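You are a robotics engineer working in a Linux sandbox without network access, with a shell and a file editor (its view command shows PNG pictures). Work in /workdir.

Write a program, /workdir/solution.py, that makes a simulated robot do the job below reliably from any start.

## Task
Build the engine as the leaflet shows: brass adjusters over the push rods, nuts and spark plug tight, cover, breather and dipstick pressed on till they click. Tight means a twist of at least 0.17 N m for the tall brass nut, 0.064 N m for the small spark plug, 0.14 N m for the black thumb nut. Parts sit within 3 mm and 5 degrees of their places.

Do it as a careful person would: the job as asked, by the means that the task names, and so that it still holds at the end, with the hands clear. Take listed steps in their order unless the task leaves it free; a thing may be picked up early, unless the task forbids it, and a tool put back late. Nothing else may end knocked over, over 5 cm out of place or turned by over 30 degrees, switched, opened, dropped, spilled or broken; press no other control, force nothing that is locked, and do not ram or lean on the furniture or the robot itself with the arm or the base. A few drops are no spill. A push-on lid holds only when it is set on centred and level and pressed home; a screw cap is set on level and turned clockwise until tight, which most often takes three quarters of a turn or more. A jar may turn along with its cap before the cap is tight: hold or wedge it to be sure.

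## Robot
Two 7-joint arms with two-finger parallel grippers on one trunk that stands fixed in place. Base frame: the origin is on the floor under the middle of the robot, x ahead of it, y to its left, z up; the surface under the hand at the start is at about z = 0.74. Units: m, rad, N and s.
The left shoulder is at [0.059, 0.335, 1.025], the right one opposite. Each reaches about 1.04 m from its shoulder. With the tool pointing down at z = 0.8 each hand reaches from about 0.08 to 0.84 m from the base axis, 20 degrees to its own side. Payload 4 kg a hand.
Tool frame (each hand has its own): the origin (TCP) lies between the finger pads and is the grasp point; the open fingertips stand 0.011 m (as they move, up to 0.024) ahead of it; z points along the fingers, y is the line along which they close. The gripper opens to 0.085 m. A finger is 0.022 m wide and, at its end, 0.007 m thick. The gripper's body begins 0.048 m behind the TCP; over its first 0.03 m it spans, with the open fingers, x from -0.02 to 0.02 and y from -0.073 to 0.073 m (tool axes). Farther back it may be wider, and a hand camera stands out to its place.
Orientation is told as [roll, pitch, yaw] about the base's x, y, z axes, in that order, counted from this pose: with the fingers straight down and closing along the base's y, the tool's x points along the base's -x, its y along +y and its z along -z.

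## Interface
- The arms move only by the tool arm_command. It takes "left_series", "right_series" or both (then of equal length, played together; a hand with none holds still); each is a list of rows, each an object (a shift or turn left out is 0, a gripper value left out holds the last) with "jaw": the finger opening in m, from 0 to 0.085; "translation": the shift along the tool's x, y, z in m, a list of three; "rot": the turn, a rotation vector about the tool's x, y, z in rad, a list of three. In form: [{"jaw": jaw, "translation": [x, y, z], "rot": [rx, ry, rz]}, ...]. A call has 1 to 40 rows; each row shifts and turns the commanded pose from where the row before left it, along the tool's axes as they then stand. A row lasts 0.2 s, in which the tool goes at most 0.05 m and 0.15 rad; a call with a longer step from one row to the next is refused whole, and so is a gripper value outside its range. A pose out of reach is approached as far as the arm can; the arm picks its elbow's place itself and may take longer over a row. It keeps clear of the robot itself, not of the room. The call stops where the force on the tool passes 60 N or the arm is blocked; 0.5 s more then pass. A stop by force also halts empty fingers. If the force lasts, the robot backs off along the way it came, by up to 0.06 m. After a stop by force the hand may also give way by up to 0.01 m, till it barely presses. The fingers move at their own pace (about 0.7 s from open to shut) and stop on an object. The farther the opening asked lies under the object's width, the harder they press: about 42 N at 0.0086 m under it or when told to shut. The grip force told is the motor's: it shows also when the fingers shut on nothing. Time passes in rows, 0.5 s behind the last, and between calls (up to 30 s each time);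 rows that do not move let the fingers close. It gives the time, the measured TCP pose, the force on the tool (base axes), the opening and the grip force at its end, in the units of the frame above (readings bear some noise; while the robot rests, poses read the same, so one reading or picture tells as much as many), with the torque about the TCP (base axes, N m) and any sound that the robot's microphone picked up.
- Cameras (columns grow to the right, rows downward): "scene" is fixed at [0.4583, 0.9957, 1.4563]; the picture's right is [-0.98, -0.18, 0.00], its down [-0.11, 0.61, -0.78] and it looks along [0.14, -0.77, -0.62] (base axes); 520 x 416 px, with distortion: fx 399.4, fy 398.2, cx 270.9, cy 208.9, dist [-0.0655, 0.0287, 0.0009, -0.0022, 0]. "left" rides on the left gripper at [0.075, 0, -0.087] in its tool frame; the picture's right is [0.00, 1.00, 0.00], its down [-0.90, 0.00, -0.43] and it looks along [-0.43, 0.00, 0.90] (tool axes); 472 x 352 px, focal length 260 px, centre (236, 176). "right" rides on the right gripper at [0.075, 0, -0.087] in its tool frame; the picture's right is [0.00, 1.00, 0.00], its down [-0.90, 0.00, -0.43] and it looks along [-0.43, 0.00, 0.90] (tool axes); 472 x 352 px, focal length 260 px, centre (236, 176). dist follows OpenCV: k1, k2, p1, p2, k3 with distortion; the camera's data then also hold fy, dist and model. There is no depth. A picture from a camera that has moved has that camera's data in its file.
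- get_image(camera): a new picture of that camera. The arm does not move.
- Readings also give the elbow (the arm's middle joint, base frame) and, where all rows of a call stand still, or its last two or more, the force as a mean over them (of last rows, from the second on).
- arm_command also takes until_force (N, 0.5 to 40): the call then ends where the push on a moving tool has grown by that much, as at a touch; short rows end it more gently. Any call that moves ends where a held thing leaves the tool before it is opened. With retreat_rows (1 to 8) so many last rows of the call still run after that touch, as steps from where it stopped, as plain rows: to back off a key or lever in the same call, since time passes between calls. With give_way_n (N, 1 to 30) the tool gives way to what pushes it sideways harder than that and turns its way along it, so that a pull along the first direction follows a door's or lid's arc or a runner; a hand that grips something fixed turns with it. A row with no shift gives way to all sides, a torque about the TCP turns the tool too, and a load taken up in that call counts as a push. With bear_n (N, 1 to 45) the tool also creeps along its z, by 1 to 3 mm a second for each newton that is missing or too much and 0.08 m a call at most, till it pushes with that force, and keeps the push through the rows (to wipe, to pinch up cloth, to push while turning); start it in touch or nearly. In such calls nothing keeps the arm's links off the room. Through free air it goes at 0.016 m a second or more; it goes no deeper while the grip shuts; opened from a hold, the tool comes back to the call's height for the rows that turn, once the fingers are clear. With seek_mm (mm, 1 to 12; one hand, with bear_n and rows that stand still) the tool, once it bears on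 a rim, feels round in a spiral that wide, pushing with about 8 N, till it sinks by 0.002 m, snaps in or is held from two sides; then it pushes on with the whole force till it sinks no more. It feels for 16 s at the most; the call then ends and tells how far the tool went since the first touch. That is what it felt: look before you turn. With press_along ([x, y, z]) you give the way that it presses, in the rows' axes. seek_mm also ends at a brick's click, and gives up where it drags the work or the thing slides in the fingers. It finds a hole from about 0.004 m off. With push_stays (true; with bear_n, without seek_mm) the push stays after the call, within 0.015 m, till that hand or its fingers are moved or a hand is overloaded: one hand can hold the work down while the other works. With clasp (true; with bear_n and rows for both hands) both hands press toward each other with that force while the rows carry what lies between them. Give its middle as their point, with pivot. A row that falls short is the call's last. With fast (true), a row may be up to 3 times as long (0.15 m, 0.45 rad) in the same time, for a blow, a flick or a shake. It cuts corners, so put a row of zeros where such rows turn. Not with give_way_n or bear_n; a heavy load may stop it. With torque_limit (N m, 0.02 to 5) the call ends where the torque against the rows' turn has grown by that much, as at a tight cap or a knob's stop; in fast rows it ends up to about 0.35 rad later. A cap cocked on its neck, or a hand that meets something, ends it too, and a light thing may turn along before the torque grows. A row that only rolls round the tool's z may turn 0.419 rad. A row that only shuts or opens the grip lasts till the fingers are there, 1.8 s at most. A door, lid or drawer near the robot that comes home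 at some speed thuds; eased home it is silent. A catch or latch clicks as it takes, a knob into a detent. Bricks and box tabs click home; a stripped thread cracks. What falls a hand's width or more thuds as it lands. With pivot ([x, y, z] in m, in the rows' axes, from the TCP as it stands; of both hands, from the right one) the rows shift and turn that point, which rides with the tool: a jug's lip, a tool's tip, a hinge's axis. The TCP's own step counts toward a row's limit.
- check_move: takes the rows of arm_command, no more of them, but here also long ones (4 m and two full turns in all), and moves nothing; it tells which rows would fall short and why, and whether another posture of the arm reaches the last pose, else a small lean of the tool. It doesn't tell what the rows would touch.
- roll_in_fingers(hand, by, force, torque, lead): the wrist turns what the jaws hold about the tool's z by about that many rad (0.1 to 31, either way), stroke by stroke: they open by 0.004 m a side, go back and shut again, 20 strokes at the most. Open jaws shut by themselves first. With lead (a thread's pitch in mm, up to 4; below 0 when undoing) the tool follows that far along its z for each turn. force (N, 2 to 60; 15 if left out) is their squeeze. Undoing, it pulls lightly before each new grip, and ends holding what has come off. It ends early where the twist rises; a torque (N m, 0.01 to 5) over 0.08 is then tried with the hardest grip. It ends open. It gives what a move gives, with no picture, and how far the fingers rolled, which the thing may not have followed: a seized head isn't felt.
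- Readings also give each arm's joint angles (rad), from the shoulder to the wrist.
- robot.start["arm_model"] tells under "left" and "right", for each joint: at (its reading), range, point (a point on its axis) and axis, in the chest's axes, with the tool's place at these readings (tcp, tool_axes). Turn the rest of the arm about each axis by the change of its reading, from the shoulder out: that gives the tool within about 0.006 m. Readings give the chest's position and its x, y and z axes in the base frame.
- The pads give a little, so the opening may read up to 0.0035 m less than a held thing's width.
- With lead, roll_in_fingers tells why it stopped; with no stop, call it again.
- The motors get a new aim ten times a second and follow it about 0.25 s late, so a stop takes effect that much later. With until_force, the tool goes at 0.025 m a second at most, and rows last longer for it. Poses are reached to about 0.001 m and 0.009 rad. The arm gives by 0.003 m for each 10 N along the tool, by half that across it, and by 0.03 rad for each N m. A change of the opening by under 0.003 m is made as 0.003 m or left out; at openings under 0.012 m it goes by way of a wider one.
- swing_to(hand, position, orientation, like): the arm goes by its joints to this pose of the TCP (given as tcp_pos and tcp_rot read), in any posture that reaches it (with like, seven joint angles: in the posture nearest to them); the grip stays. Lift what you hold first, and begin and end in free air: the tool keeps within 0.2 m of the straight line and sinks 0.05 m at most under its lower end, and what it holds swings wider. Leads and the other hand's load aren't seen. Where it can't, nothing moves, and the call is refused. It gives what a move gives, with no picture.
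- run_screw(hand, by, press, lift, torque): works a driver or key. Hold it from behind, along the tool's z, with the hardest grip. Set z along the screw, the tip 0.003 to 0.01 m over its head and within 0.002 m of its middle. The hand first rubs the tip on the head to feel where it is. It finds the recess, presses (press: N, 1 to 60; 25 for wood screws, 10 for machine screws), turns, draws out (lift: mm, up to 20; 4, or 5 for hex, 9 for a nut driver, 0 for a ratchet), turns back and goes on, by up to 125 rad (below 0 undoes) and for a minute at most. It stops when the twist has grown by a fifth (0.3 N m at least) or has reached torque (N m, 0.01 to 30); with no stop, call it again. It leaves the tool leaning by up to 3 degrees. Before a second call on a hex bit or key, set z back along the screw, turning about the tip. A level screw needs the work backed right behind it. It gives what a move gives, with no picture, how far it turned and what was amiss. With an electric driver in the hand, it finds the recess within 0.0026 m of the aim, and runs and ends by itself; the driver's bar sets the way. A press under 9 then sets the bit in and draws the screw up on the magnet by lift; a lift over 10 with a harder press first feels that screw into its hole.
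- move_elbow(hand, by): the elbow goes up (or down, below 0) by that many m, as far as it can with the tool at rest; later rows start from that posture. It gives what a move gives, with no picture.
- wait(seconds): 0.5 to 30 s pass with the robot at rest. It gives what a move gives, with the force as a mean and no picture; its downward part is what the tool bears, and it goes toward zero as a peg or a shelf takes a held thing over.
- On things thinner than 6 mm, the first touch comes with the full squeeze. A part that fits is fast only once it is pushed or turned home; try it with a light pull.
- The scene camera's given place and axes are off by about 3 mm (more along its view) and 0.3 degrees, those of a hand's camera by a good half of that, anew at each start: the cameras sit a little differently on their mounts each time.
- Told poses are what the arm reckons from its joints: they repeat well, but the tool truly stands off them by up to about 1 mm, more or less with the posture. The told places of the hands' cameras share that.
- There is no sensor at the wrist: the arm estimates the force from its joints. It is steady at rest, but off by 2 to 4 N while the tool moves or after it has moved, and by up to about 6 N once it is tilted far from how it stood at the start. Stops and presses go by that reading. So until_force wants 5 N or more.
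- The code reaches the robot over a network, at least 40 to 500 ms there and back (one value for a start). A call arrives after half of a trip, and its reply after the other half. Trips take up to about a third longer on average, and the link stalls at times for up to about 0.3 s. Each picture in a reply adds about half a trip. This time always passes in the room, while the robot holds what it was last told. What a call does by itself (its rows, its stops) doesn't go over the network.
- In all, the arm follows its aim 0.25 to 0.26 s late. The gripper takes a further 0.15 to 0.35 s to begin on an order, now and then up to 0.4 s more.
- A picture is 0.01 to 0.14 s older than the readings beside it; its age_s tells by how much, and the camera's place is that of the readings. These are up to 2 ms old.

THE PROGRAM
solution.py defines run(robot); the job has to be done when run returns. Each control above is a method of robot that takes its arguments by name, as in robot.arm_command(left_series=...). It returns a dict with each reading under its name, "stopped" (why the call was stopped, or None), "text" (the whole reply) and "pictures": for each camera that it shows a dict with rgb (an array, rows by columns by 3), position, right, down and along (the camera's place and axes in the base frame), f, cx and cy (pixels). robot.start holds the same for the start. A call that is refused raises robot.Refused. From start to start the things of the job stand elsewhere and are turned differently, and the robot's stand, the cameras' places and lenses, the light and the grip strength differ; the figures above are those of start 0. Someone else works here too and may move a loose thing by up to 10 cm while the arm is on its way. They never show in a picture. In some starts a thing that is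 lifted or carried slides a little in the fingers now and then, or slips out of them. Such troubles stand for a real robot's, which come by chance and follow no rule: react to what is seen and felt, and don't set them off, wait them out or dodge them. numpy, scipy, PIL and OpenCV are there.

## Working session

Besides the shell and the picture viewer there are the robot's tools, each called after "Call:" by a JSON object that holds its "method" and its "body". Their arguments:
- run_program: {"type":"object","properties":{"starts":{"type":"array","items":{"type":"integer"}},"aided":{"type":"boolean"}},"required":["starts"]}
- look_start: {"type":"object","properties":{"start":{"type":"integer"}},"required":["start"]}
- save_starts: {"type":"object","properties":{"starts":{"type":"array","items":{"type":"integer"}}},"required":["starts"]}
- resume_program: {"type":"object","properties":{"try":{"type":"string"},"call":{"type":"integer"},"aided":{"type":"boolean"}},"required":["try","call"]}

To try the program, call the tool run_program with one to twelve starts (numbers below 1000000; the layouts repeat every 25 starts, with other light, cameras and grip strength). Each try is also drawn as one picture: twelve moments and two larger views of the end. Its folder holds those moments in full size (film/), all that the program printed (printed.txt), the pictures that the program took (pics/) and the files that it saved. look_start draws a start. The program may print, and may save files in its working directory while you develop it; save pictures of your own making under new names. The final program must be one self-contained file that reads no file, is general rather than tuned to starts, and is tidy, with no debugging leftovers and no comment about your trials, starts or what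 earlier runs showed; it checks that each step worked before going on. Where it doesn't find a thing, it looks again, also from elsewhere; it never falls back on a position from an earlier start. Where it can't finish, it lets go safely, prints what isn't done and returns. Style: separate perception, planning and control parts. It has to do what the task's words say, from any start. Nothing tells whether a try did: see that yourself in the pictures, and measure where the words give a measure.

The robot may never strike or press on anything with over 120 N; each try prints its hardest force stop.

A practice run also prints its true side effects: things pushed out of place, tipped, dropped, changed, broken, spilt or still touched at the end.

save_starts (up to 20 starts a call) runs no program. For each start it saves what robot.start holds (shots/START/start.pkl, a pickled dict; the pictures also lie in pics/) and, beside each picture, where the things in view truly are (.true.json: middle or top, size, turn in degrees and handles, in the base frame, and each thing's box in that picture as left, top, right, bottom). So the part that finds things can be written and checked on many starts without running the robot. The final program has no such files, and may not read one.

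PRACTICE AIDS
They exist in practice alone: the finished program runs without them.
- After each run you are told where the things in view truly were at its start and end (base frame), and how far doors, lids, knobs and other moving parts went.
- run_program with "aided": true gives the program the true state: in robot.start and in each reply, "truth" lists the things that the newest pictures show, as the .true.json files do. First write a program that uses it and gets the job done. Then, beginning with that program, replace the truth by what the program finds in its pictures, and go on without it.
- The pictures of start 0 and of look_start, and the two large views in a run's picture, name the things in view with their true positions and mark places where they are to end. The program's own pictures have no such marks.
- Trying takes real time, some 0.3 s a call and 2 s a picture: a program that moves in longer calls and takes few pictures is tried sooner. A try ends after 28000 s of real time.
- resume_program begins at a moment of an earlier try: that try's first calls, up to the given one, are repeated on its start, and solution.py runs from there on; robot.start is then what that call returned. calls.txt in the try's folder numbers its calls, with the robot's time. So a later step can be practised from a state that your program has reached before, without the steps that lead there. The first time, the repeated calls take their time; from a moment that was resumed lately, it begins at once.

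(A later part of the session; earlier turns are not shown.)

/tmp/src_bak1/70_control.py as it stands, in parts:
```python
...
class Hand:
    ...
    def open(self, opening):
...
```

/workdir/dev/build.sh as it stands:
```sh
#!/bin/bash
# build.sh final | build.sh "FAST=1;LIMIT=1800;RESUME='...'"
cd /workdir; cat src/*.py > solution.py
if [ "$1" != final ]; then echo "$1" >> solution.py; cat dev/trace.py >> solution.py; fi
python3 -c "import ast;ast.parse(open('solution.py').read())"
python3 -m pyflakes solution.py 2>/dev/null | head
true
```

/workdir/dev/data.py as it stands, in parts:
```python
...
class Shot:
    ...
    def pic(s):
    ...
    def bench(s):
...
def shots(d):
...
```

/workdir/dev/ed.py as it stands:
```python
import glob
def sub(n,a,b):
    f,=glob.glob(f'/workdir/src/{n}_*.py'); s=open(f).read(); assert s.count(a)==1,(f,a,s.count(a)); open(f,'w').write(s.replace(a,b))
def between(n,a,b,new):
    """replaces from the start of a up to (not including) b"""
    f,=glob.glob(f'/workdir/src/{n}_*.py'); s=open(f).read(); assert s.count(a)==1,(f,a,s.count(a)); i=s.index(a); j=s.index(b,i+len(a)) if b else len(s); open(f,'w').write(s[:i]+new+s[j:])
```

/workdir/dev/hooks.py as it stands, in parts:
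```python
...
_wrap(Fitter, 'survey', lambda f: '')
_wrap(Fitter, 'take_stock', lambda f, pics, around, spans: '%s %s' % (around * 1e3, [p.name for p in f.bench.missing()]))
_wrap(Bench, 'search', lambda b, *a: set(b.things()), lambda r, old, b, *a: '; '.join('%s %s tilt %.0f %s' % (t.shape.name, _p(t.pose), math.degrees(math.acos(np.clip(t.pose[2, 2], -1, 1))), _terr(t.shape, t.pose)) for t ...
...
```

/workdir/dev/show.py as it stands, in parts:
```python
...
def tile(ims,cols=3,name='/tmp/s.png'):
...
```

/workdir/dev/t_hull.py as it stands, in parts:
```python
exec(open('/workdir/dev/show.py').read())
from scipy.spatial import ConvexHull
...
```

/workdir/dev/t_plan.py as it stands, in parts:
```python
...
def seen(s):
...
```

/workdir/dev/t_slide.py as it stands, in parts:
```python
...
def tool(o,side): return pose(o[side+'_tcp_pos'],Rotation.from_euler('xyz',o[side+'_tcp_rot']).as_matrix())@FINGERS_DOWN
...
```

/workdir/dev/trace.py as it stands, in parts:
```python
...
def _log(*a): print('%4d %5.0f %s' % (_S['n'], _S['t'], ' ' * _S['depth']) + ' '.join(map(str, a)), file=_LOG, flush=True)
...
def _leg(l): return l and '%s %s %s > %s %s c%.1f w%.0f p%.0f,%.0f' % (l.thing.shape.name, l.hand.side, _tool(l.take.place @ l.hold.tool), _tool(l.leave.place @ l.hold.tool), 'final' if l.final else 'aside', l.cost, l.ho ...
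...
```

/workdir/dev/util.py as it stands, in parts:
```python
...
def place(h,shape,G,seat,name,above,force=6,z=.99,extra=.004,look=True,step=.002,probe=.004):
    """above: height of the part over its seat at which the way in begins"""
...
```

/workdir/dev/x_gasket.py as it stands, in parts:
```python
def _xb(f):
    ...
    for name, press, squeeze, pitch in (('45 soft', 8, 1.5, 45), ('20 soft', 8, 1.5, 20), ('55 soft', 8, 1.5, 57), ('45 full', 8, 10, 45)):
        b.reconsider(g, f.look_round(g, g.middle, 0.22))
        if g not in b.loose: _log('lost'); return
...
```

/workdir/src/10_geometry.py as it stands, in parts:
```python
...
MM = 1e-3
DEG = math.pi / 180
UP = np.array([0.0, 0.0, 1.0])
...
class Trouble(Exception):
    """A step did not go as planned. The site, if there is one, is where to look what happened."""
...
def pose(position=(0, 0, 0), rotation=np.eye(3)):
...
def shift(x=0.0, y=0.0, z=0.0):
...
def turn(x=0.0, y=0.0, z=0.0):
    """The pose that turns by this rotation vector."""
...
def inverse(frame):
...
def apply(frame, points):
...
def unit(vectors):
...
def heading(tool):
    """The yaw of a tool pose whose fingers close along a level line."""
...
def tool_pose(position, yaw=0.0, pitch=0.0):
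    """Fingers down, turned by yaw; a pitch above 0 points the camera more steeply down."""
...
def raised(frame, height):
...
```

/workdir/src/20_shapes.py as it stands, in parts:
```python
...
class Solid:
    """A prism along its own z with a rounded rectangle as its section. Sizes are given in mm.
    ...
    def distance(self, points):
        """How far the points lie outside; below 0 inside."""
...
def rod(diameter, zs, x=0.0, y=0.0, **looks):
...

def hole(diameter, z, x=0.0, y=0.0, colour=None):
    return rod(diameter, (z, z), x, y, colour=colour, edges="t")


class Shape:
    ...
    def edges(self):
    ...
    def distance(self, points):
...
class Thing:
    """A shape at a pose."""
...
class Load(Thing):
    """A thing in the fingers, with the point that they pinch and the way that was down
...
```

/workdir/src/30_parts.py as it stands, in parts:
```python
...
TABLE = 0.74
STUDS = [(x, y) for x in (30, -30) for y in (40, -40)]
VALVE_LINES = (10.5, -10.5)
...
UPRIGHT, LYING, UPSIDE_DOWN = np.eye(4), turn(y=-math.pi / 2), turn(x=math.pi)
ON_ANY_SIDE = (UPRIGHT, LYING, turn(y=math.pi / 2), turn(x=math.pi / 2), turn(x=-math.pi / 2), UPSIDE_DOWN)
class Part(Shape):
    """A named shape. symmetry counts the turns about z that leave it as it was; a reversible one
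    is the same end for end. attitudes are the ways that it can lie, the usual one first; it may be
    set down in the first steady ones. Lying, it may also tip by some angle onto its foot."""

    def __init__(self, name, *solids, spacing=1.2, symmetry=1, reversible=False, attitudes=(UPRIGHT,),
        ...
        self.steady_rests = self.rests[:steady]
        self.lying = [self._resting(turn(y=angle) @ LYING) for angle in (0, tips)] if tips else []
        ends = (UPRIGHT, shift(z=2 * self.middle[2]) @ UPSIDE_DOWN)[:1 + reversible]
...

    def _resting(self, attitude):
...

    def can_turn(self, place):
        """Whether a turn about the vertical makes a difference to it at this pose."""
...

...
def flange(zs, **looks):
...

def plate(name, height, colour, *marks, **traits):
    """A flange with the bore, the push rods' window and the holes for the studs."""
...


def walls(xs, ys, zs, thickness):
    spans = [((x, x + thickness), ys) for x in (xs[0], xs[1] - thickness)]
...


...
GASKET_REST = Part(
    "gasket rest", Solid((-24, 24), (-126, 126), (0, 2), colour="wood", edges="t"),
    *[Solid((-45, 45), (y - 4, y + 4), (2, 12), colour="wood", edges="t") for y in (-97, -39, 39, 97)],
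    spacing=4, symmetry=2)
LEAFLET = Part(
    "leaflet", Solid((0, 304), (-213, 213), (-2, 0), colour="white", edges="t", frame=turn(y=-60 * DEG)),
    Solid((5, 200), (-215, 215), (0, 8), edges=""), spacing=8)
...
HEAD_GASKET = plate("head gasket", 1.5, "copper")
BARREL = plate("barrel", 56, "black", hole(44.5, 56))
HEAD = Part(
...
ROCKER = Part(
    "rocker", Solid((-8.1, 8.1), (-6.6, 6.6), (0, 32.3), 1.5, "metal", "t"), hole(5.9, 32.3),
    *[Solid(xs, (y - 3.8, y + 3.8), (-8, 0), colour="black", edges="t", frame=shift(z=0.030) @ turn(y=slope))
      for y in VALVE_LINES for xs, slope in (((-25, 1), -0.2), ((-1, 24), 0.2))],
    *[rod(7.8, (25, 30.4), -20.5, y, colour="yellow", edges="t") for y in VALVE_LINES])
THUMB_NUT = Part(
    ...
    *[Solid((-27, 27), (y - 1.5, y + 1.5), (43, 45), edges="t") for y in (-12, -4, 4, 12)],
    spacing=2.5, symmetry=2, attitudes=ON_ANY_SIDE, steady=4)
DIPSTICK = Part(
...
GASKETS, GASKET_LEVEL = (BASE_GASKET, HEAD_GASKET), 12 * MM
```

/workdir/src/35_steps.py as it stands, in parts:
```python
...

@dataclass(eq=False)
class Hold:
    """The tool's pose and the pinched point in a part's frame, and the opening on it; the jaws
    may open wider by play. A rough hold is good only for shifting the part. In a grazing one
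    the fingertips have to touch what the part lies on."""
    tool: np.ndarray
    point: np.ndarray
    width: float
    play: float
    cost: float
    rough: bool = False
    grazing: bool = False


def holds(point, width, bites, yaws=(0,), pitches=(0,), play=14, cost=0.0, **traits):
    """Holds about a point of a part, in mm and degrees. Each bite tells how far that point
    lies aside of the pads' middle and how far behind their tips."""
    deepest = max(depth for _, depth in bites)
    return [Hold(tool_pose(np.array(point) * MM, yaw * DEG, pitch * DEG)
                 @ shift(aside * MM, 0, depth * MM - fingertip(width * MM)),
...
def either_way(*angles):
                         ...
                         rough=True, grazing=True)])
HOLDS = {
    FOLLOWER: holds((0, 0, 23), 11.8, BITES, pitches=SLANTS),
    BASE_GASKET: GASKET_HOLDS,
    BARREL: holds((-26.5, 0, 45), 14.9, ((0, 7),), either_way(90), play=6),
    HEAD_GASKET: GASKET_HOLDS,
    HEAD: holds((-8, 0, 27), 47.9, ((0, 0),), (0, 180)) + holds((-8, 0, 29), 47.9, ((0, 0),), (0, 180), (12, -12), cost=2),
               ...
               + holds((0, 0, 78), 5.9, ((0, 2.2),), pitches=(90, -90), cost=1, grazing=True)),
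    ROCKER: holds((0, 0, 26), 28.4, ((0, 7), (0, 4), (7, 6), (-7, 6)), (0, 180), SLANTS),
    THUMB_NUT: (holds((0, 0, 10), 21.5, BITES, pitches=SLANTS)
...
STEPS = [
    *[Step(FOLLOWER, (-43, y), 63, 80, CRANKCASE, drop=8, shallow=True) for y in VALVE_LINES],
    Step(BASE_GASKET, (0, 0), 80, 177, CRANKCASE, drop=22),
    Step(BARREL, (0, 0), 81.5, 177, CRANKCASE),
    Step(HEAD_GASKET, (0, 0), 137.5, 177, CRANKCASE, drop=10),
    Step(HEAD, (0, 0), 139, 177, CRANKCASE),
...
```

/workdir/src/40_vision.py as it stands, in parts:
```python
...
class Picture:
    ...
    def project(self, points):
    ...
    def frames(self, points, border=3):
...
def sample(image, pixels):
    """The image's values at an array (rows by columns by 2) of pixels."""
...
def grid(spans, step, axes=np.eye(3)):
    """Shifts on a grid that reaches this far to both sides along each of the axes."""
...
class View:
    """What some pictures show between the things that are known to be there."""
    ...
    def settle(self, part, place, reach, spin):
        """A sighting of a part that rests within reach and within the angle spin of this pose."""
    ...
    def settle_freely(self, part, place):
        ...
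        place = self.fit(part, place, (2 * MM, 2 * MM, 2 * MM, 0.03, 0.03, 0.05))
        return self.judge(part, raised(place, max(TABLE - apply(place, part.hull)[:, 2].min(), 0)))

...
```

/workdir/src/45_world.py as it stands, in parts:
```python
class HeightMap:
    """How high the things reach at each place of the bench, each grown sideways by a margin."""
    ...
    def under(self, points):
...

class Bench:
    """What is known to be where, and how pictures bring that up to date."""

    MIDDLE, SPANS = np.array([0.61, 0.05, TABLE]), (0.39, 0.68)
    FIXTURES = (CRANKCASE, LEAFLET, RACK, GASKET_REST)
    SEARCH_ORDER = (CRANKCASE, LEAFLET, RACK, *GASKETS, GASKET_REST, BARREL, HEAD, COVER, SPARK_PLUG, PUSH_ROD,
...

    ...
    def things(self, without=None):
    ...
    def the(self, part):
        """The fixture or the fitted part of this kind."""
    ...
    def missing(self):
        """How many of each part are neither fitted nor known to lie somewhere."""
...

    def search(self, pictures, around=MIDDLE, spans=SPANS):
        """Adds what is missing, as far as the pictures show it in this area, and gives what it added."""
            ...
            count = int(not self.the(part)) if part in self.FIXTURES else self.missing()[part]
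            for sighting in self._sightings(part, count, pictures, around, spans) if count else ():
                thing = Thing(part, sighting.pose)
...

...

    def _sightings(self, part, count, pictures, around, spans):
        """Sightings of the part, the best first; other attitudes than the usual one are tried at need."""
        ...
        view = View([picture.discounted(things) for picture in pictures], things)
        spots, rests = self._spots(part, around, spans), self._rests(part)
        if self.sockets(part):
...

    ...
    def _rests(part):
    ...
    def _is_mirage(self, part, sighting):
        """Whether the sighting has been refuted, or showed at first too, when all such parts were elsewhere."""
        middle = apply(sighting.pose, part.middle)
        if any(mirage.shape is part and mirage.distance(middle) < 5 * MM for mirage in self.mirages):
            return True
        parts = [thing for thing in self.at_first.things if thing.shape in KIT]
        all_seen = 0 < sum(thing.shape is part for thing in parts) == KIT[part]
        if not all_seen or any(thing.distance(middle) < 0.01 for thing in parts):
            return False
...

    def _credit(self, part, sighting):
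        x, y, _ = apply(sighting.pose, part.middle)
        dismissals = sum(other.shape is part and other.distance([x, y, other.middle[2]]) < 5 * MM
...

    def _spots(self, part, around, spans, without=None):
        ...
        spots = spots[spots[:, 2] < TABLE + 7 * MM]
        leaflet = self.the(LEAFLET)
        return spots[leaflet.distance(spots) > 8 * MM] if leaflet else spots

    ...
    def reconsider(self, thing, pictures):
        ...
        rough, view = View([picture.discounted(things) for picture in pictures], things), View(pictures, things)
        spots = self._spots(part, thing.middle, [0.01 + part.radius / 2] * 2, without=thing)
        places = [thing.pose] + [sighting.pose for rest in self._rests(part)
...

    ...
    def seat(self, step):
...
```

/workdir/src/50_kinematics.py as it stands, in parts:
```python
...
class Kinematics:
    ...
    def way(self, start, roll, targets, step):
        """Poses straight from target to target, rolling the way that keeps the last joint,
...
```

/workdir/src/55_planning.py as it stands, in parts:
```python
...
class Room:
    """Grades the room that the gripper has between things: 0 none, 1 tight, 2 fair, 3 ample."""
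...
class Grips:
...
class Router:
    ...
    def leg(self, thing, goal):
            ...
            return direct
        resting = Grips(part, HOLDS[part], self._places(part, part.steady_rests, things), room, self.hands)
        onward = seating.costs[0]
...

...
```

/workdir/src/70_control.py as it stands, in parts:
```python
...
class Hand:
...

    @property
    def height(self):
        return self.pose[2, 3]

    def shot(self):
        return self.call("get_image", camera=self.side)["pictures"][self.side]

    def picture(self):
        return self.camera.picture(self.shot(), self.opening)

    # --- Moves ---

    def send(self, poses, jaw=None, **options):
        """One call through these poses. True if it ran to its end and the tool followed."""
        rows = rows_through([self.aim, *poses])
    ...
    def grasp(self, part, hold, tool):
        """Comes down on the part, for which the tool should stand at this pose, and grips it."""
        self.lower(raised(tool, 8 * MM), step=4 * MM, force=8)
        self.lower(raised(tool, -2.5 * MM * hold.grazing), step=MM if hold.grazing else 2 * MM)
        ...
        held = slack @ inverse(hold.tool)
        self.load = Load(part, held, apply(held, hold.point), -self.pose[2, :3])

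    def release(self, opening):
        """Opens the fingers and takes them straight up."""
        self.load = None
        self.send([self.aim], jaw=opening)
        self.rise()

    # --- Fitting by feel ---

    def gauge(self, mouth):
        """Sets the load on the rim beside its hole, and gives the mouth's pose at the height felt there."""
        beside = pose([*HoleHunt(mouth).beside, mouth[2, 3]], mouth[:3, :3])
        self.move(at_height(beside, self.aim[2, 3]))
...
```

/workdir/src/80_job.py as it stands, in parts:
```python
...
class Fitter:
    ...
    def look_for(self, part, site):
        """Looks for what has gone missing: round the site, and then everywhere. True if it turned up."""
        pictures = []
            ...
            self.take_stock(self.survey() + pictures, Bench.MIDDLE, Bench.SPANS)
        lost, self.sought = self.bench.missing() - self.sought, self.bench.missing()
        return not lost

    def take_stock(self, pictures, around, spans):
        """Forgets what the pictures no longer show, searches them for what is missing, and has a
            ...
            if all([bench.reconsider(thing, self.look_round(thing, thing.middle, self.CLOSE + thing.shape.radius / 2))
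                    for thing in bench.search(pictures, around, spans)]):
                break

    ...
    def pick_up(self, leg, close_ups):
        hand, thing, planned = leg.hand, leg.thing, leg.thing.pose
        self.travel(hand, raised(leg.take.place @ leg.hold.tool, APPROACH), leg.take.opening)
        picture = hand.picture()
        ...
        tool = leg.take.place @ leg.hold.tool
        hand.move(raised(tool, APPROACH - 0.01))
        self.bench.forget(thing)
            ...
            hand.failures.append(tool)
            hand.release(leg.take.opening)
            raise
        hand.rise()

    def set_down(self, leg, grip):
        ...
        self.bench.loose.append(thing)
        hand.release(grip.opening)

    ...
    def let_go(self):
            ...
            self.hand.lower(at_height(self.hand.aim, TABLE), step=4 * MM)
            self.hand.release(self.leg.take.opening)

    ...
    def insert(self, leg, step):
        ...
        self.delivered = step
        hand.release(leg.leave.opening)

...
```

```bash
cd /workdir; cat > /tmp/e1.py <<'E'
exec(open('/workdir/dev/ed.py').read())
# --- shapes
sub(20,'''    @property
    def middle(self):
        return apply(self.pose, self.shape.middle)

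''','''    @property
    def middle(self):
        return apply(self.pose, self.shape.middle)

    @property
    def lowest(self):
        return apply(self.pose, self.shape.hull)[:, 2].min()

    def is_like(self, other):
        """Whether the other is of the same kind and in much the same place."""
        reach = 5 * MM + self.shape.radius / 2
        return other.shape is self.shape and math.dist(self.middle[:2], other.middle[:2]) < reach

''')
# --- parts
between(30,'''    is the same end for end. attitudes''','''        self.lying =''','''    is the same end for end. attitudes are the ways that it can lie, the usual one first.
    Lying, it may also tip by some angle onto its foot."""

    def __init__(self, name, *solids, spacing=1.2, symmetry=1, reversible=False, attitudes=(UPRIGHT,), tips=0.0):
        super().__init__(*solids, spacing=spacing)
        self.name, self.symmetry, self.reversible = name, symmetry, reversible
        self.rests = [self._resting(attitude) for attitude in attitudes]
''')
sub(30,'''    def can_turn(self, place):''','''    def rests_from(self, place):
        """How it may be set down, coming from this pose: as usual, or at least about as upright."""
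        return self.rests[:1] + [rest for rest in self.rests[1:] if rest[2, 2] > place[2, 2] - 0.3]

    def can_turn(self, place):''')
sub(30,"attitudes=ON_ANY_SIDE, steady=4)","attitudes=ON_ANY_SIDE)")
sub(30,'''BARREL = plate("barrel", 56, "black", hole(44.5, 56))''','''BARREL = plate("barrel", 56, "black", hole(44.5, 56), attitudes=ON_ANY_SIDE[:5])''')
sub(30,'''-20.5, y, colour="yellow", edges="t") for y in VALVE_LINES])''','''-20.5, y, colour="yellow", edges="t") for y in VALVE_LINES],
    attitudes=(UPRIGHT, UPSIDE_DOWN, *[turn(y=angle * DEG) for angle in (51, -49)],
               *[turn(x=angle * DEG) for angle in (66, -66, 90, -90)]))''')
sub(55,"self._places(part, part.steady_rests, things)","self._places(part, part.rests_from(thing.pose), things)")
# --- world
sub(45,'''class Bench:
    """What is known to be where, and how pictures bring that up to date."""

    MIDDLE, SPANS = np.array([0.61, 0.05, TABLE]), (0.39, 0.68)
''','''@dataclass
class Area:
    """Where to search: this far to each side of a middle, on the mat and on things up to this high."""
    middle: np.ndarray
    spans: tuple
    height: float = 0.0


class Bench:
    """What is known to be where, and how pictures bring that up to date."""

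    MAT = Area(np.array([0.61, 0.05]), (0.39, 0.68))
''')
sub(45,"def search(self, pictures, around=MIDDLE, spans=SPANS):","def search(self, pictures, area=MAT):")
sub(45,"self._sightings(part, count, pictures, around, spans) if","self._sightings(part, count, pictures, area) if")
sub(45,"def _sightings(self, part, count, pictures, around, spans):","def _sightings(self, part, count, pictures, area):")
sub(45,"self._spots(part, around, spans), self._rests(part)","self._spots(part, area, things), self._rests(part)")
between(45,"        middle = apply(sighting.pose, part.middle)\n        if any(mirage","        parts = [thing",'''        seen = Thing(part, sighting.pose)
        if any(map(seen.is_like, self.mirages)):
            return True
''')
sub(45,"any(thing.distance(middle) < 0.01 for thing in parts)","any(thing.distance(seen.middle) < 0.01 for thing in parts)")
between(45,"        x, y, _ = apply(sighting.pose, part.middle)","        leaflet = self.the(LEAFLET)",'''        return sighting.score - 0.15 * sum(map(Thing(part, sighting.pose).is_like, self.dismissed))

    def _spots(self, part, area, things):
        """Places in the area where the part could lie between the things."""
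        spots = np.array([*area.middle[:2], TABLE]) + grid(area.spans, np.clip(part.radius / 7, 2.5 * MM, 12 * MM))
        supports = [thing for thing in things
                    if part not in self.FIXTURES and (thing.shape is not GASKET_REST or part not in GASKETS)]
        spots[:, 2] = HeightMap(supports, MM).under(spots)
        spots = spots[spots[:, 2] < TABLE + area.height + MM]
''')
sub(45,"spots = self._spots(part, thing.middle, [0.01 + part.radius / 2] * 2, without=thing)",
 "spots = self._spots(part, Area(thing.middle, (0.01 + part.radius / 2,) * 2, thing.lowest - TABLE), things)")
sub(40,"max(TABLE - apply(place, part.hull)[:, 2].min(), 0)","max(TABLE - Thing(part, place).lowest, 0)")
# --- job
between(80,'''        """Looks for what has gone missing''','''        lost, self.sought''','''        """Looks for what has gone missing: round the site, and then all over the mat. The fixtures' low
        parts, which bear likenesses of many things, are searched only after that. True if it turned up."""
        pictures = []
        self.bench.mirages.clear()
        for yaw, slant in self.OUTLOOKS if site is not None else ():
            if self.bench.missing() - self.sought:
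                spot = np.array([*site[:2], TABLE])
                pictures.append(self.go_and_see(self.hands, spot, self.NEARBY, yaw * DEG, slant * DEG).picture())
                self.take_stock(pictures, Area(spot, (0.15, 0.15)))
        if self.bench.missing() - self.sought or not self.loose(part):
            self.take_stock(self.survey() + pictures, replace(Bench.MAT, height=6 * MM * (part in self.sought)))
''')
sub(80,"def take_stock(self, pictures, around, spans):","def take_stock(self, pictures, area):")
sub(80,"bench.search(pictures, around, spans)]","bench.search(pictures, area)]")
E
python3 /tmp/e1.py; sed -i "s/lambda f, pics, around, spans: '%s %s' % (around \* 1e3,/lambda f, pics, area: '%s h%.0f %s' % (area.middle * 1e3, area.height * 1e3,/" dev/hooks.py; grep -n take_stock dev/hooks.py; cat dev/t_detect.py
```

```text
5:_wrap(Fitter, 'take_stock', lambda f, pics, area: '%s h%.0f %s' % (area.middle * 1e3, area.height * 1e3, [p.name for p in f.bench.missing()]))
exec(open('/workdir/dev/crop.py').read()); exec(open('/workdir/dev/truthlib.py').read())
import time
np.set_printoptions(suppress=True,linewidth=200,precision=2)
def pictures(v):
    out=[]
    for side in('left','right'):
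        vs=[o for o in v if o['side']==side]; M=true_mount([o['pic'] for o in vs])
        told=[inverse(o['T'])@Picture(o['pic']).camera for o in vs]
        told=pose(np.mean([t[:3,3] for t in told],0),CAMERA_MOUNT[:3,:3])
        for o in vs:
            p=Picture(o['pic'],inverse(told)@M); p.screens=[Thing(fingers(85),p.camera@inverse(M))]; out.append(p)
    return out
if __name__=='__main__':
  for s in map(int,sys.argv[1:]):
    st,v,truth=survey(s); t0=time.time(); view=View(pictures(v)); print('==',s,'cal %.1f'%(time.time()-t0))
    for part,n in ((CRANKCASE,1),(LEAFLET,1),(RACK,1),(BASE_GASKET,1),(HEAD_GASKET,1),(GASKET_REST,1),(BARREL,1),(HEAD,1),(COVER,1),(BREATHER,1),(DIPSTICK,1),(NUT,4),(ROCKER,1),(THUMB_NUT,1),(FOLLOWER,2)):
        t0=time.time()
        if part in(BASE_GASKET,HEAD_GASKET): spots=spots_for(part,[])+[0,0,.012]
        elif part is GASKET_REST: spots=spots_for(part,[])
        else: spots=spots_for(part,view.things)
        found=sorted(view.search(part,part.rests[0],spots,n+2),key=lambda f:-f.score); txt=''
        for k,f in enumerate(found):
            tr=[P for _,sh,P in truth if sh is part]
            e=min([(np.linalg.norm(apply(P,part.middle)-apply(f.pose,part.middle))*1e3,np.degrees(np.arccos(np.clip(P[:3,2]@f.pose[:3,2],-1,1)) if part.symmetry==ROUND else abs(wrap(yaw_of(P)-yaw_of(f.pose),2*np.pi/part.symmetry)))) for P in tr]) if tr else None
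            txt+=('*' if k<n else ' ')+'%.2f/%.2f'%(f.edges,f.colours)+(('(%.1f %.0f)'%e if e else '(%.0f %.0f %.0f)'%(*f.pose[:2,3]*1e3,yaw_of(f.pose)/DEG)) if k<n else '')+' '
        view.things+=[Thing(part,f.pose) for f in found[:n]]
        print('%-13s %.1fs'%(part.name,time.time()-t0),txt)
    ims=[]
    for p in view.pictures:
        ims.append(overlay(p,[(t.shape,t.pose) for t in view.things],scale=1,box=(0,0,472,352)))
    sheet(ims,4)
```

```bash
cd /workdir; cat > /tmp/v.py <<'E'
exec(open('/workdir/dev/show.py').read())
S=shots('043_start132'); ims=[]
c=np.array([.429,.507,.792])
for n,s in S.items():
    if n>329 and s.pic.frames(c[None],40).all():
        d=unit(s.pic.eye-c); ims.append((n,d,np.linalg.norm(s.pic.eye-c),s))
print([(n,np.round(d,2).tolist(),round(r,2)) for n,d,r,s in ims][:40])
out=[]
for n,d,r,s in sorted(ims,key=lambda x:x[1][2])[:12:2]:
    im=cv2.resize((255*(s.pic.rgb/255)**.5).astype(np.uint8),None,fx=2.5,fy=2.5,interpolation=cv2.INTER_CUBIC)
    u,v=(s.pic.project(c)*2.5).astype(int); im=cv2.getRectSubPix(im,(420,420),(int(u),int(v))); cv2.putText(im,str(n),(5,20),0,.7,(255,255,0),2); out.append(im)
tile(out)
E
python3 /tmp/v.py
```

```text
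[(376, [-0.0, -0.58, 0.81], np.float64(0.21)), (379, [0.56, -0.05, 0.83], np.float64(0.21)), (382, [0.02, 0.52, 0.85], np.float64(0.21)), (383, [0.02, 0.52, 0.85], np.float64(0.21)), (389, [0.4, -0.78, 0.49], np.float64(0.6)), (429, [-0.01, -0.53, 0.85], np.float64(0.21)), (432, [0.56, 0.02, 0.83], np.float64(0.21)), (435, [0.02, 0.57, 0.82], np.float64(0.21)), (473, [0.03, -0.44, 0.9], np.float64(0.19)), (476, [0.57, 0.12, 0.81], np.float64(0.22)), (479, [0.05, 0.63, 0.77], np.float64(0.23)), (516, [-0.0, -0.57, 0.82], np.float64(0.22)), (519, [0.56, -0.05, 0.83], np.float64(0.21)), (522, [0.02, 0.52, 0.85], np.float64(0.21)), (559, [-0.0, -0.53, 0.85], np.float64(0.21)), (562, [0.56, 0.02, 0.83], np.float64(0.21)), (565, [0.01, 0.57, 0.82], np.float64(0.21)), (605, [0.05, -0.44, 0.9], np.float64(0.2)), (608, [0.58, 0.13, 0.8], np.float64(0.22)), (611, [0.07, 0.64, 0.77], np.float64(0.23)), (648, [0.01, -0.58, 0.82], np.float64(0.21)), (651, [0.56, -0.05, 0.83], np.float64(0.21)), (654, [0.03, 0.52, 0.85], np.float64(0.21)), (657, [-0.08, -0.29, 0.95], np.float64(0.18)), (660, [0.48, 0.28, 0.83], np.float64(0.21)), (663, [-0.04, 0.71, 0.7], np.float64(0.25))]
```

View /tmp/s.png

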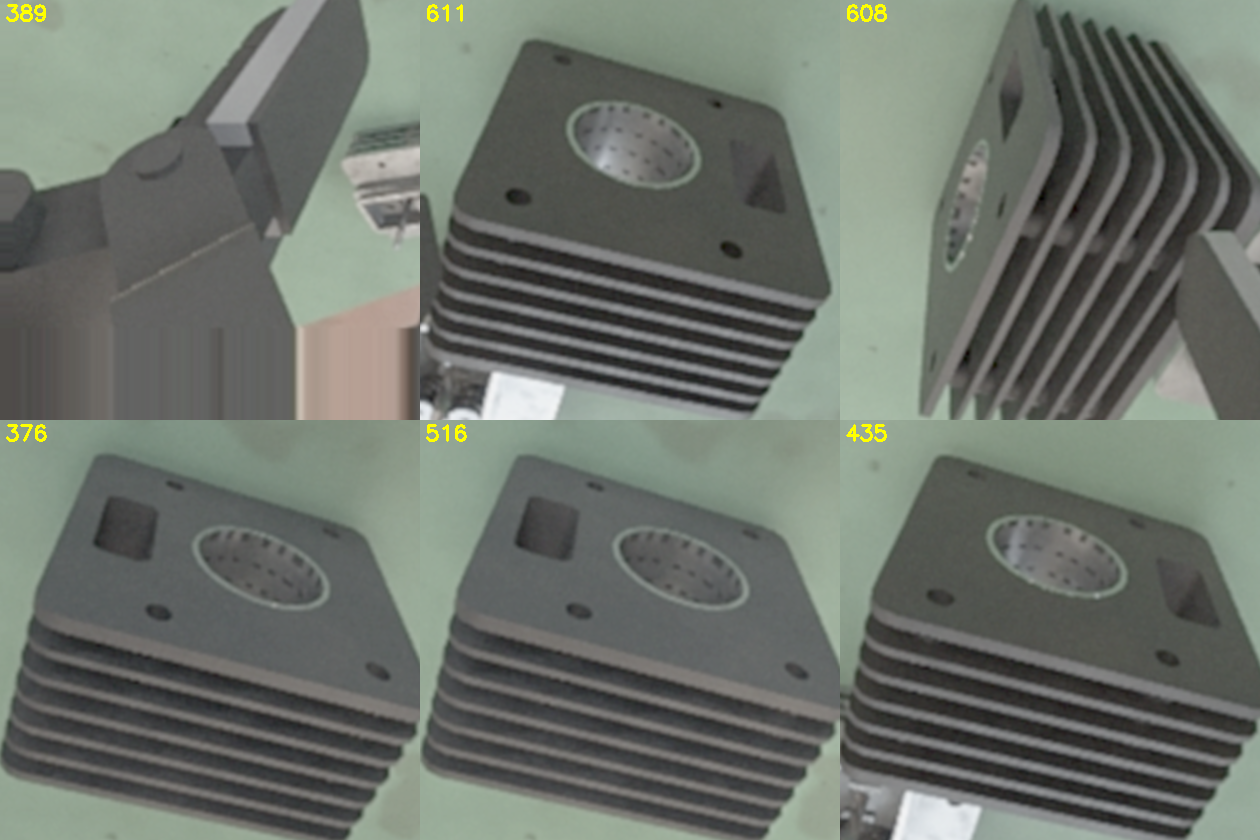

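```bash
cd /workdir; cat > /tmp/v.py <<'E'
exec(open('/workdir/dev/show.py').read())
import matplotlib; matplotlib.use('Agg'); import matplotlib.pyplot as plt
fig,ax=plt.subplots(2,1,figsize=(12,8)); out=[]
for d,ns in (('043_start134',(313,315,316,318,319,321,322)),('043_start127',range(255,285))):
  S=shots(d)
  for n in ns:
    if n not in S or S[n].stack[0]!='look_round': continue
    s=S[n]; th=[t for t in s.loose if t.shape is BARREL][0]; P=View([s.pic]).settle(BARREL,th.pose,4*MM,.05).pose
    e=apply(inverse(P),s.pic.eye); zs=np.arange(-4,60,.25)*MM
    faces=[((u,52),(0,1)) for u in (0,)]+[((0,-52),(0,-1)),((46,0),(1,0)),((-60,0),(-1,0))]
    (c,nrm)=max(faces,key=lambda f:np.dot(unit(e-np.array([*f[0],28])*MM)[:2],f[1]))
    t=np.array([-nrm[1],nrm[0]]); pts=np.array([[[*(np.array(c)+t*k)*MM,z] for k in np.arange(-15,16,2)] for z in zs])
    v=sample(s.pic.tones,s.pic.project(apply(P,pts))).mean((1,2)); f=np.dot(unit(e-np.array([*c,28])*MM)[:2],nrm)
    if f>.25: ax[0].plot(zs/MM,v,label='%s %d %.2f'%(d[-3:],n,f))
ax[0].legend(); ax[0].set_xticks(range(-4,61,2)); ax[0].grid()
S=shots('043_start132')
BARREL.__dict__.pop('edges',None)
for n in (376,382,611):
    s=S[n]; best=None
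    b=s.bench(); b.loose=[t for t in b.loose if t.shape is not BARREL]
    V=View([S[376].pic,S[379].pic,S[382].pic],b.things())
    if n==376:
        c=[V.settle(BARREL,shift(.429,.507,TABLE)@turn(z=a)@r,5*MM,.1) for r in BARREL.rests[3:] for a in (-14*DEG,166*DEG)]
        print([round(x.score,2) for x in c]); P=max(c,key=lambda x:x.score).pose; print('376 sees',apply(inverse(P),s.pic.eye))
    zs=np.arange(-4,60,.25)*MM; up=P[2,1]
    pts=np.array([[[k*MM,52*MM*np.sign(up),z] for k in np.arange(-15,16,2)] for z in zs])
    ax[1].plot(zs/MM,sample(s.pic.tones,s.pic.project(apply(P,pts))).mean((1,2)),label=str(n))
ax[1].legend(); ax[1].set_xticks(range(-4,61,2)); ax[1].grid(); plt.tight_layout(); plt.savefig('/tmp/s.png',dpi=90)
E
python3 /tmp/v.py
```

```text
Traceback (most recent call last):
  File "/tmp/v.py", line 2, in <module>
    import matplotlib; matplotlib.use('Agg'); import matplotlib.pyplot as plt
    ^^^^^^^^^^^^^^^^^
ModuleNotFoundError: No module named 'matplotlib'
```

View /tmp/s.png

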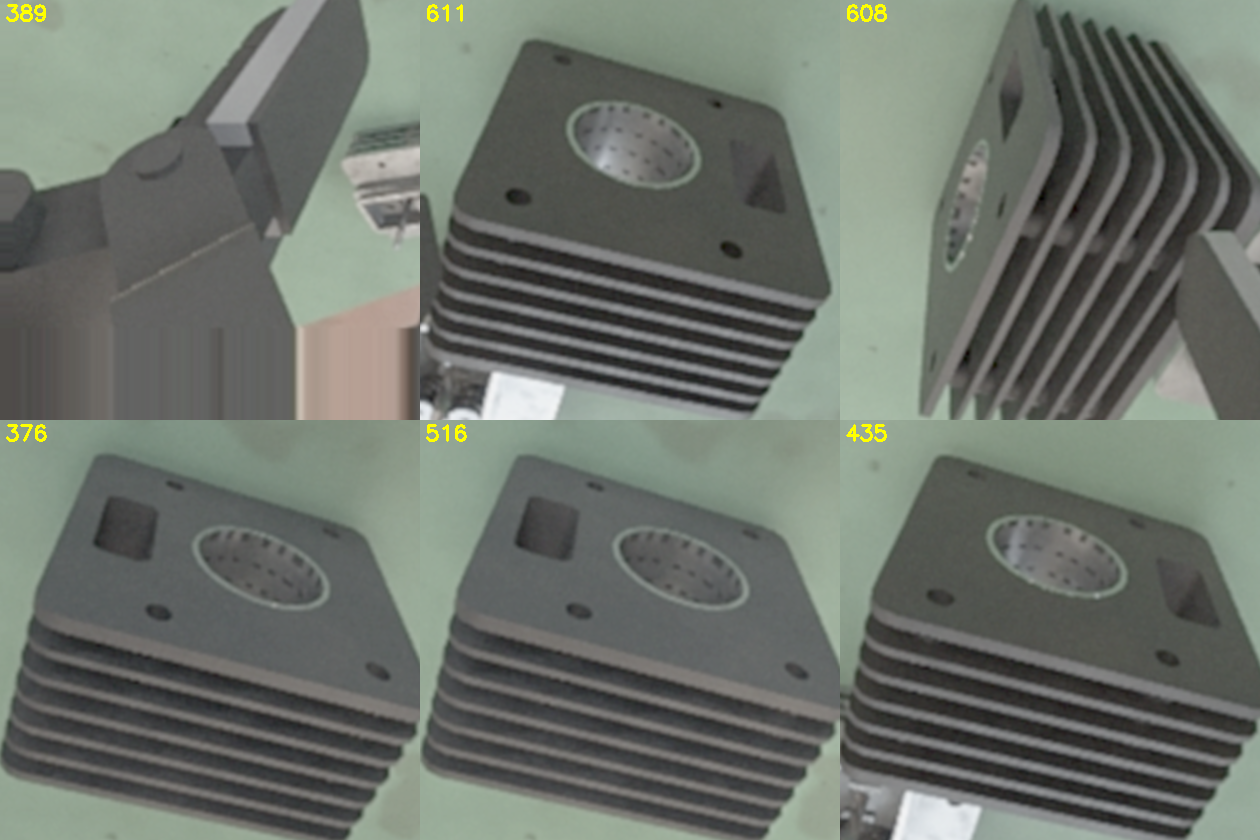

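```bash
cd /workdir; cat > /tmp/v.py <<'E'
exec(open('/workdir/dev/show.py').read())
out=[]; zs=np.arange(60,-4,-.1)*MM
def strip(s,P,c,nrm,label):
    t=np.array([-nrm[1],nrm[0]]); ks=np.arange(-15,15,.25)
    pts=np.zeros((len(zs),len(ks),3)); pts[...,:2]=(np.array(c)+t*ks[:,None])*MM; pts[...,2]=zs[:,None]
    im=sample(s.pic.rgb,s.pic.project(apply(P,pts))); im=np.clip(255*(im/np.percentile(im[60:-60],99))**.8,0,255).astype(np.uint8).copy()
    for z in range(0,57,4): cv2.line(im,(0,600-10*z),(8,600-10*z),(255,0,0)); cv2.putText(im,str(z),(10,604-10*z),0,.35,(255,255,0))
    cv2.putText(im,label,(30,14),0,.45,(255,0,255),1); out.append(im)
for d,ns in (('043_start134',range(312,323)),('043_start127',range(255,285))):
  S=shots(d)
  for n in ns:
    if n not in S or S[n].stack[0]!='look_round': continue
    s=S[n]; th=[t for t in s.loose if t.shape is BARREL][0]; P=View([s.pic]).settle(BARREL,th.pose,4*MM,.05).pose
    e=apply(inverse(P),s.pic.eye)
    faces=[((0,52),(0,1)),((0,-52),(0,-1)),((46,0),(1,0)),((-60,0),(-1,0))]
    (c,nrm)=max(faces,key=lambda f:np.dot(unit(e-np.array([*f[0],28])*MM)[:2],f[1]))
    if np.dot(unit(e-np.array([*c,28])*MM)[:2],nrm)>.15: strip(s,P,c,nrm,'up %d'%n)
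S=shots('043_start132')
s=S[376]; b=s.bench(); b.loose=[t for t in b.loose if t.shape is not BARREL]
V=View([S[376].pic,S[379].pic,S[382].pic],b.things())
c=[V.settle(BARREL,shift(.429,.507,TABLE)@turn(z=a)@r,5*MM,.1) for r in BARREL.rests[3:] for a in (-14*DEG,166*DEG)]
print([round(x.score,2) for x in c]); P=max(c,key=lambda x:x.score).pose; print('376 sees',apply(inverse(P),s.pic.eye))
for n in (376,379,382,611): strip(S[n],P,(0,52*np.sign(P[2,1])),(0,1),'side %d'%n)
tile(out,cols=len(out))
E
python3 /tmp/v.py
```

```text
[0.69, 0.82, 0.78, 0.84]
376 sees [-0.  -0.2  0.1]
```

View /tmp/s.png

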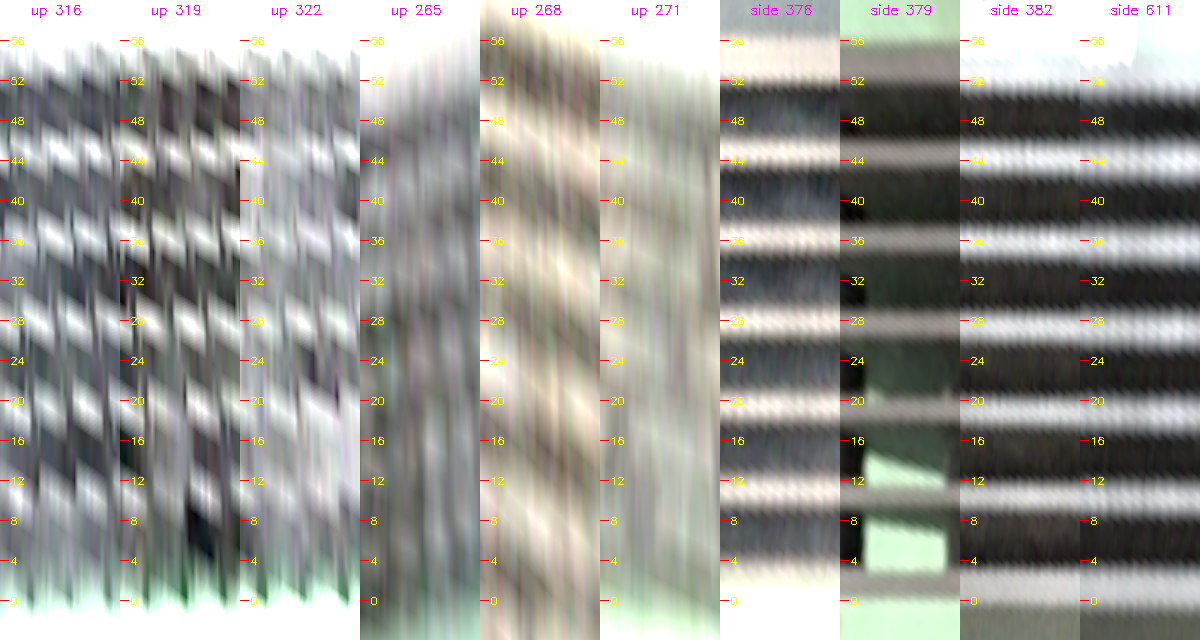

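```bash
cd /workdir; cat > /tmp/e2.py <<'E'
exec(open('/workdir/dev/ed.py').read())
sub(20,'''def hole(diameter, z, x=0.0, y=0.0, colour=None):
    return rod(diameter, (z, z), x, y, colour=colour, edges="t")''','''def hole(diameter, z, x=0.0, y=0.0, **looks):
    return rod(diameter, (z, z), x, y, edges="t", **looks)''')
between(30,"def plate(name","def walls(",'''def cut_outs(z, **looks):
    """The bore, the push rods' window and the holes for the studs."""
    return [hole(41.3, z, **looks), Solid((-51.3, -34.7), (-18.2, 18.2), (z, z), 3, edges="t", **looks),
            *[hole(6.5, z, x, y, **looks) for x, y in STUDS]]


def plate(name, height, colour, *marks, **traits):
    return Part(name, flange((0, height), colour=colour, edges="t"), *cut_outs(height), *marks, spacing=2.5, **traits)


''')
sub(30,'''BARREL = plate("barrel", 56, "black", hole(44.5, 56), attitudes=ON_ANY_SIDE[:5])''',
'''BARREL = plate("barrel", 56, "black", hole(44.5, 56), hole(44.5, 0, frame=UPSIDE_DOWN), *cut_outs(0, frame=UPSIDE_DOWN),
               reversible=True, attitudes=ON_ANY_SIDE[:4])''')
sub(35,'''    the fingertips have to touch what the part lies on."""''','''    the fingertips have to touch what the part lies on. The fingers may have to reach in along
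    their length for the last bit of the way."""''')
sub(35,'''    grazing: bool = False

''','''    grazing: bool = False
    reach_in: float = 0.0

    def entry(self, tool):
        """Where the way straight down ends, on the way to this pose of the tool."""
        return tool @ shift(z=-self.reach_in)

''')
between(35,"BITES = ","HOLDS = {\n",'''def corner_holds(webs, z, pitch, cost, **traits):
    """Rough holds with the corners of the pads, down to z, on webs of a plate."""
    return [hold for x, y, width, yaw in webs
            for hold in holds((x, y, z), width, ((math.copysign(11, pitch), 0),), (yaw, yaw - 180), (pitch,),
                              cost=cost + width / 40, rough=True, **traits)]


BITES = ((0, 7), (5, 7), (-5, 7), (0, 4), (6, 2.5), (-6, 2.5))
SLANTS = either_way(0, 15, 30, 45, 60, 75, 90)
ANY_SLANT = SLANTS + either_way(105, 120, 135)
# The webs of a plate as x, y, width and yaw: beside its window, and between its bore and its edges.
WEBS = ((-55.6, 0, 8.9, 90), (-27.7, 0, 14, 90), (33.3, 0, 25.3, 90), (0, 36.3, 31.3, 0), (0, -36.3, 31.3, 0))
# A gasket is held between its window and its edge. Off a bare top, only the pads' corners can pinch it.
GASKET_HOLDS = (
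    holds((-55.6, 0, 0), 8.9, ((0, 5.5),), (90, -90), play=6)
    + holds((-55.6, 0, 0), 8.9, ((5, 5.5), (-5, 5.5)), (90, -90), play=6, cost=0.7)
    + corner_holds(WEBS, 0.6, 48, 3, play=6, grazing=True) + corner_holds(WEBS, 0.6, 38, 5, play=6, grazing=True))
''')
sub(35,'''    BARREL: holds((-26.5, 0, 45), 14.9, ((0, 7),), either_way(90), play=6),''',
'''    BARREL: (holds((-26.5, 0, 45), 14.9, ((0, 7),), either_way(90), play=6)
             + corner_holds(WEBS[2:], 47, 45, 2, reach_in=0.04) + corner_holds(WEBS[2:], 47, -45, 2, reach_in=0.04)),''')
sub(35,'''    ROCKER: holds((0, 0, 26), 28.4, ((0, 7), (0, 4), (7, 6), (-7, 6)), (0, 180), SLANTS),''',
'''    ROCKER: (holds((0, 0, 26), 28.4, ((0, 7), (0, 4), (7, 6), (-7, 6)), (0, 180), SLANTS)
             + holds((0, 0, 21), 28.4, ((0, 0),), (0, 180), either_way(120), cost=1, rough=True)
             + holds((0, 0, 21), 49, ((0, 5),), either_way(90), either_way(30, 45), cost=3, rough=True)),''')
sub(70,"self.lower(raised(tool, 8 * MM), step=4 * MM, force=8)","self.lower(raised(hold.entry(tool), 8 * MM), step=4 * MM, force=8)")
sub(70,'''        self.load = Load(part, held, apply(held, hold.point), -self.pose[2, :3])

    def release(self, opening):
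        """Opens the fingers and takes them straight up."""
        self.load = None
        self.send([self.aim], jaw=opening)
        self.rise()
''','''        self.load = Load(part, held, apply(held, hold.point), -self.pose[2, :3])
        self.rise()
        if self.stopped:
            raise Trouble(f"the {part.name} does not come up", tool[:3, 3])

    def release(self, hold, opening):
        """Opens the fingers and takes them out and straight up."""
        self.load = None
        self.send([self.aim], jaw=opening)
        if hold.reach_in:
            self.lower(hold.entry(self.aim), step=4 * MM)
        self.rise()
''')
sub(70,"stand at this pose, and grips it.","stand at this pose, grips it and lifts it.")
sub(80,"raised(leg.take.place @ leg.hold.tool, APPROACH), leg.take.opening)","raised(leg.hold.entry(leg.take.place @ leg.hold.tool), APPROACH), leg.take.opening)")
sub(80,"hand.move(raised(tool, APPROACH - 0.01))","hand.move(raised(leg.hold.entry(tool), APPROACH - 0.01))")
sub(80,'''            hand.release(leg.take.opening)
            raise
        hand.rise()
''','''            hand.release(leg.hold, leg.take.opening)
            raise
''')
sub(80,"hand.release(grip.opening)","hand.release(leg.hold, grip.opening)")
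sub(80,"self.hand.release(self.leg.take.opening)","self.hand.release(self.leg.hold, self.leg.take.opening)")
sub(80,"hand.release(leg.leave.opening)","hand.release(leg.hold, leg.leave.opening)")
E
python3 /tmp/e2.py; (python3 dev/t_route.py 100 101 102 103 104 105 > /tmp/route_a.txt 2>&1 & python3 dev/t_route.py 106 107 108 109 110 111 > /tmp/route_b.txt 2>&1; wait); cat /tmp/route_a.txt /tmp/route_b.txt > /tmp/route_after.txt; python3 - <<'E'
import re
for a,b in zip(open('/tmp/route_before.txt'),open('/tmp/route_after.txt')):
    A,B=(re.split(r' (?=\w+:)',x.strip()) for x in (a,b))
    print(A[0],B[0],[(x,y) for x,y in zip(A[1:],B[1:]) if x!=y])
E
```

```text
100 18s 100 19s []
101 18s 101 19s []
102 16s 102 17s []
103 16s 103 17s []
104 15s 104 15s []
105 17s 105 16s []
106 19s 106 20s []
107 18s 107 20s []
108 20s 108 22s []
109 18s 109 18s []
110 20s 110 18s [('rock:r(-120/14>-5/14 c0.6 p14,14)l(29/14>179/14 c1.3 p14,9)', 'rock:r(-174/29>-60/29 c9.7 p14,14)l(29/14>179/14 c1.3 p14,9)')]
111 13s 111 13s []
```

```bash
cd /workdir; cat > dev/x_tumble.py <<'E'
import random as _rn
_rng = _rn.Random()
def _tr(name): return [t for t in _S['truth'] or [] if name in t['name']]
def _xb(f):
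    for hand in f.hands:
        with suppress(Trouble): hand.swing_home()
    f.get_acquainted(); _S['f'] = f
    b = f.bench; _log('missing', b.missing())
    # barrel: lay it on a side, forget it, and let the program stand it up again
    step = STEPS[3]; goal = b.seat(step)
    for k in _rng.sample((1, 2, 3), 2):
        try:
            th, = f.loose(BARREL); things = b.things(without=th); room = Room(things)
            places = [shift(*s) @ turn(z=_rng.uniform(0, 6.3)) @ BARREL.rests[k] for s in free_spots(things) for _ in range(2)]
            leg = f.router._cheapest(th, Grips(BARREL, HOLDS[BARREL], [th.pose], room, f.hands), Grips(BARREL, HOLDS[BARREL], places, room, f.hands))
            _log('X lay', k, _leg(leg))
            if not leg: continue
            f.pick_up(leg, f.study(leg)); f.set_down(leg, leg.leave); site = th.middle; b.loose.remove(th)
            for _ in range(4):
                try:
                    f.look_for(BARREL, site); leg = f.choose(BARREL, goal)
                    if leg.final: f.study(leg); _log('X barrel OK', _tr('barrel')); break
                    site = f.carry(step)
                except Trouble as e: _log('X trouble', e); site = site if e.site is None else e.site
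        except (Trouble, ValueError) as e: _log('X trouble', e); break
    # rocker: drop it again and again
    th, = f.loose(ROCKER); c = th.middle; b.loose.remove(th); spot = free_spots(b.things())[0]
    for k in range(10):
        try:
            h = f.go_and_see(f.hands, c, 0.3, math.pi, 0); h.picture()
            if not _tr('rocker assembly'): _log('X lost'); break
            t = _tr('rocker assembly')[0]; c = np.array(t['centre']); _log('X rocker', t)
            if k: f.look_round(None, c, 0.205)
            tools = upright_tools([*c[:2], TABLE + 0.029]); gr = Room(b.things()).grades(tools, 0.07)
            cost, h, tool = min(((hand_costs(h, tools[i:i + 1])[0] + Room.COSTS[gr[i]] + _rng.random(), h, tools[i]) for h in f.hands for i in range(24)), key=lambda x: x[0])
            if np.isinf(cost): _log('X no room'); break
            f.travel(h, raised(tool, 0.05), 0.075); h.lower(tool, step=4 * MM); h.send([h.aim], jaw=0); _log('X w', h.opening); h.rise()
            f.travel(h, tool_pose(spot + UP * _rng.uniform(0.08, 0.16), heading(tool), _rng.uniform(-.3, .8))); h.send([h.aim] * 3, jaw=0.085); c = spot
        except Trouble as e: _log('X trouble', e)
Fitter.build = _xb
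E
dev/build.sh "X='x_tumble';LIMIT=2400"
```

```text
(no output)
```

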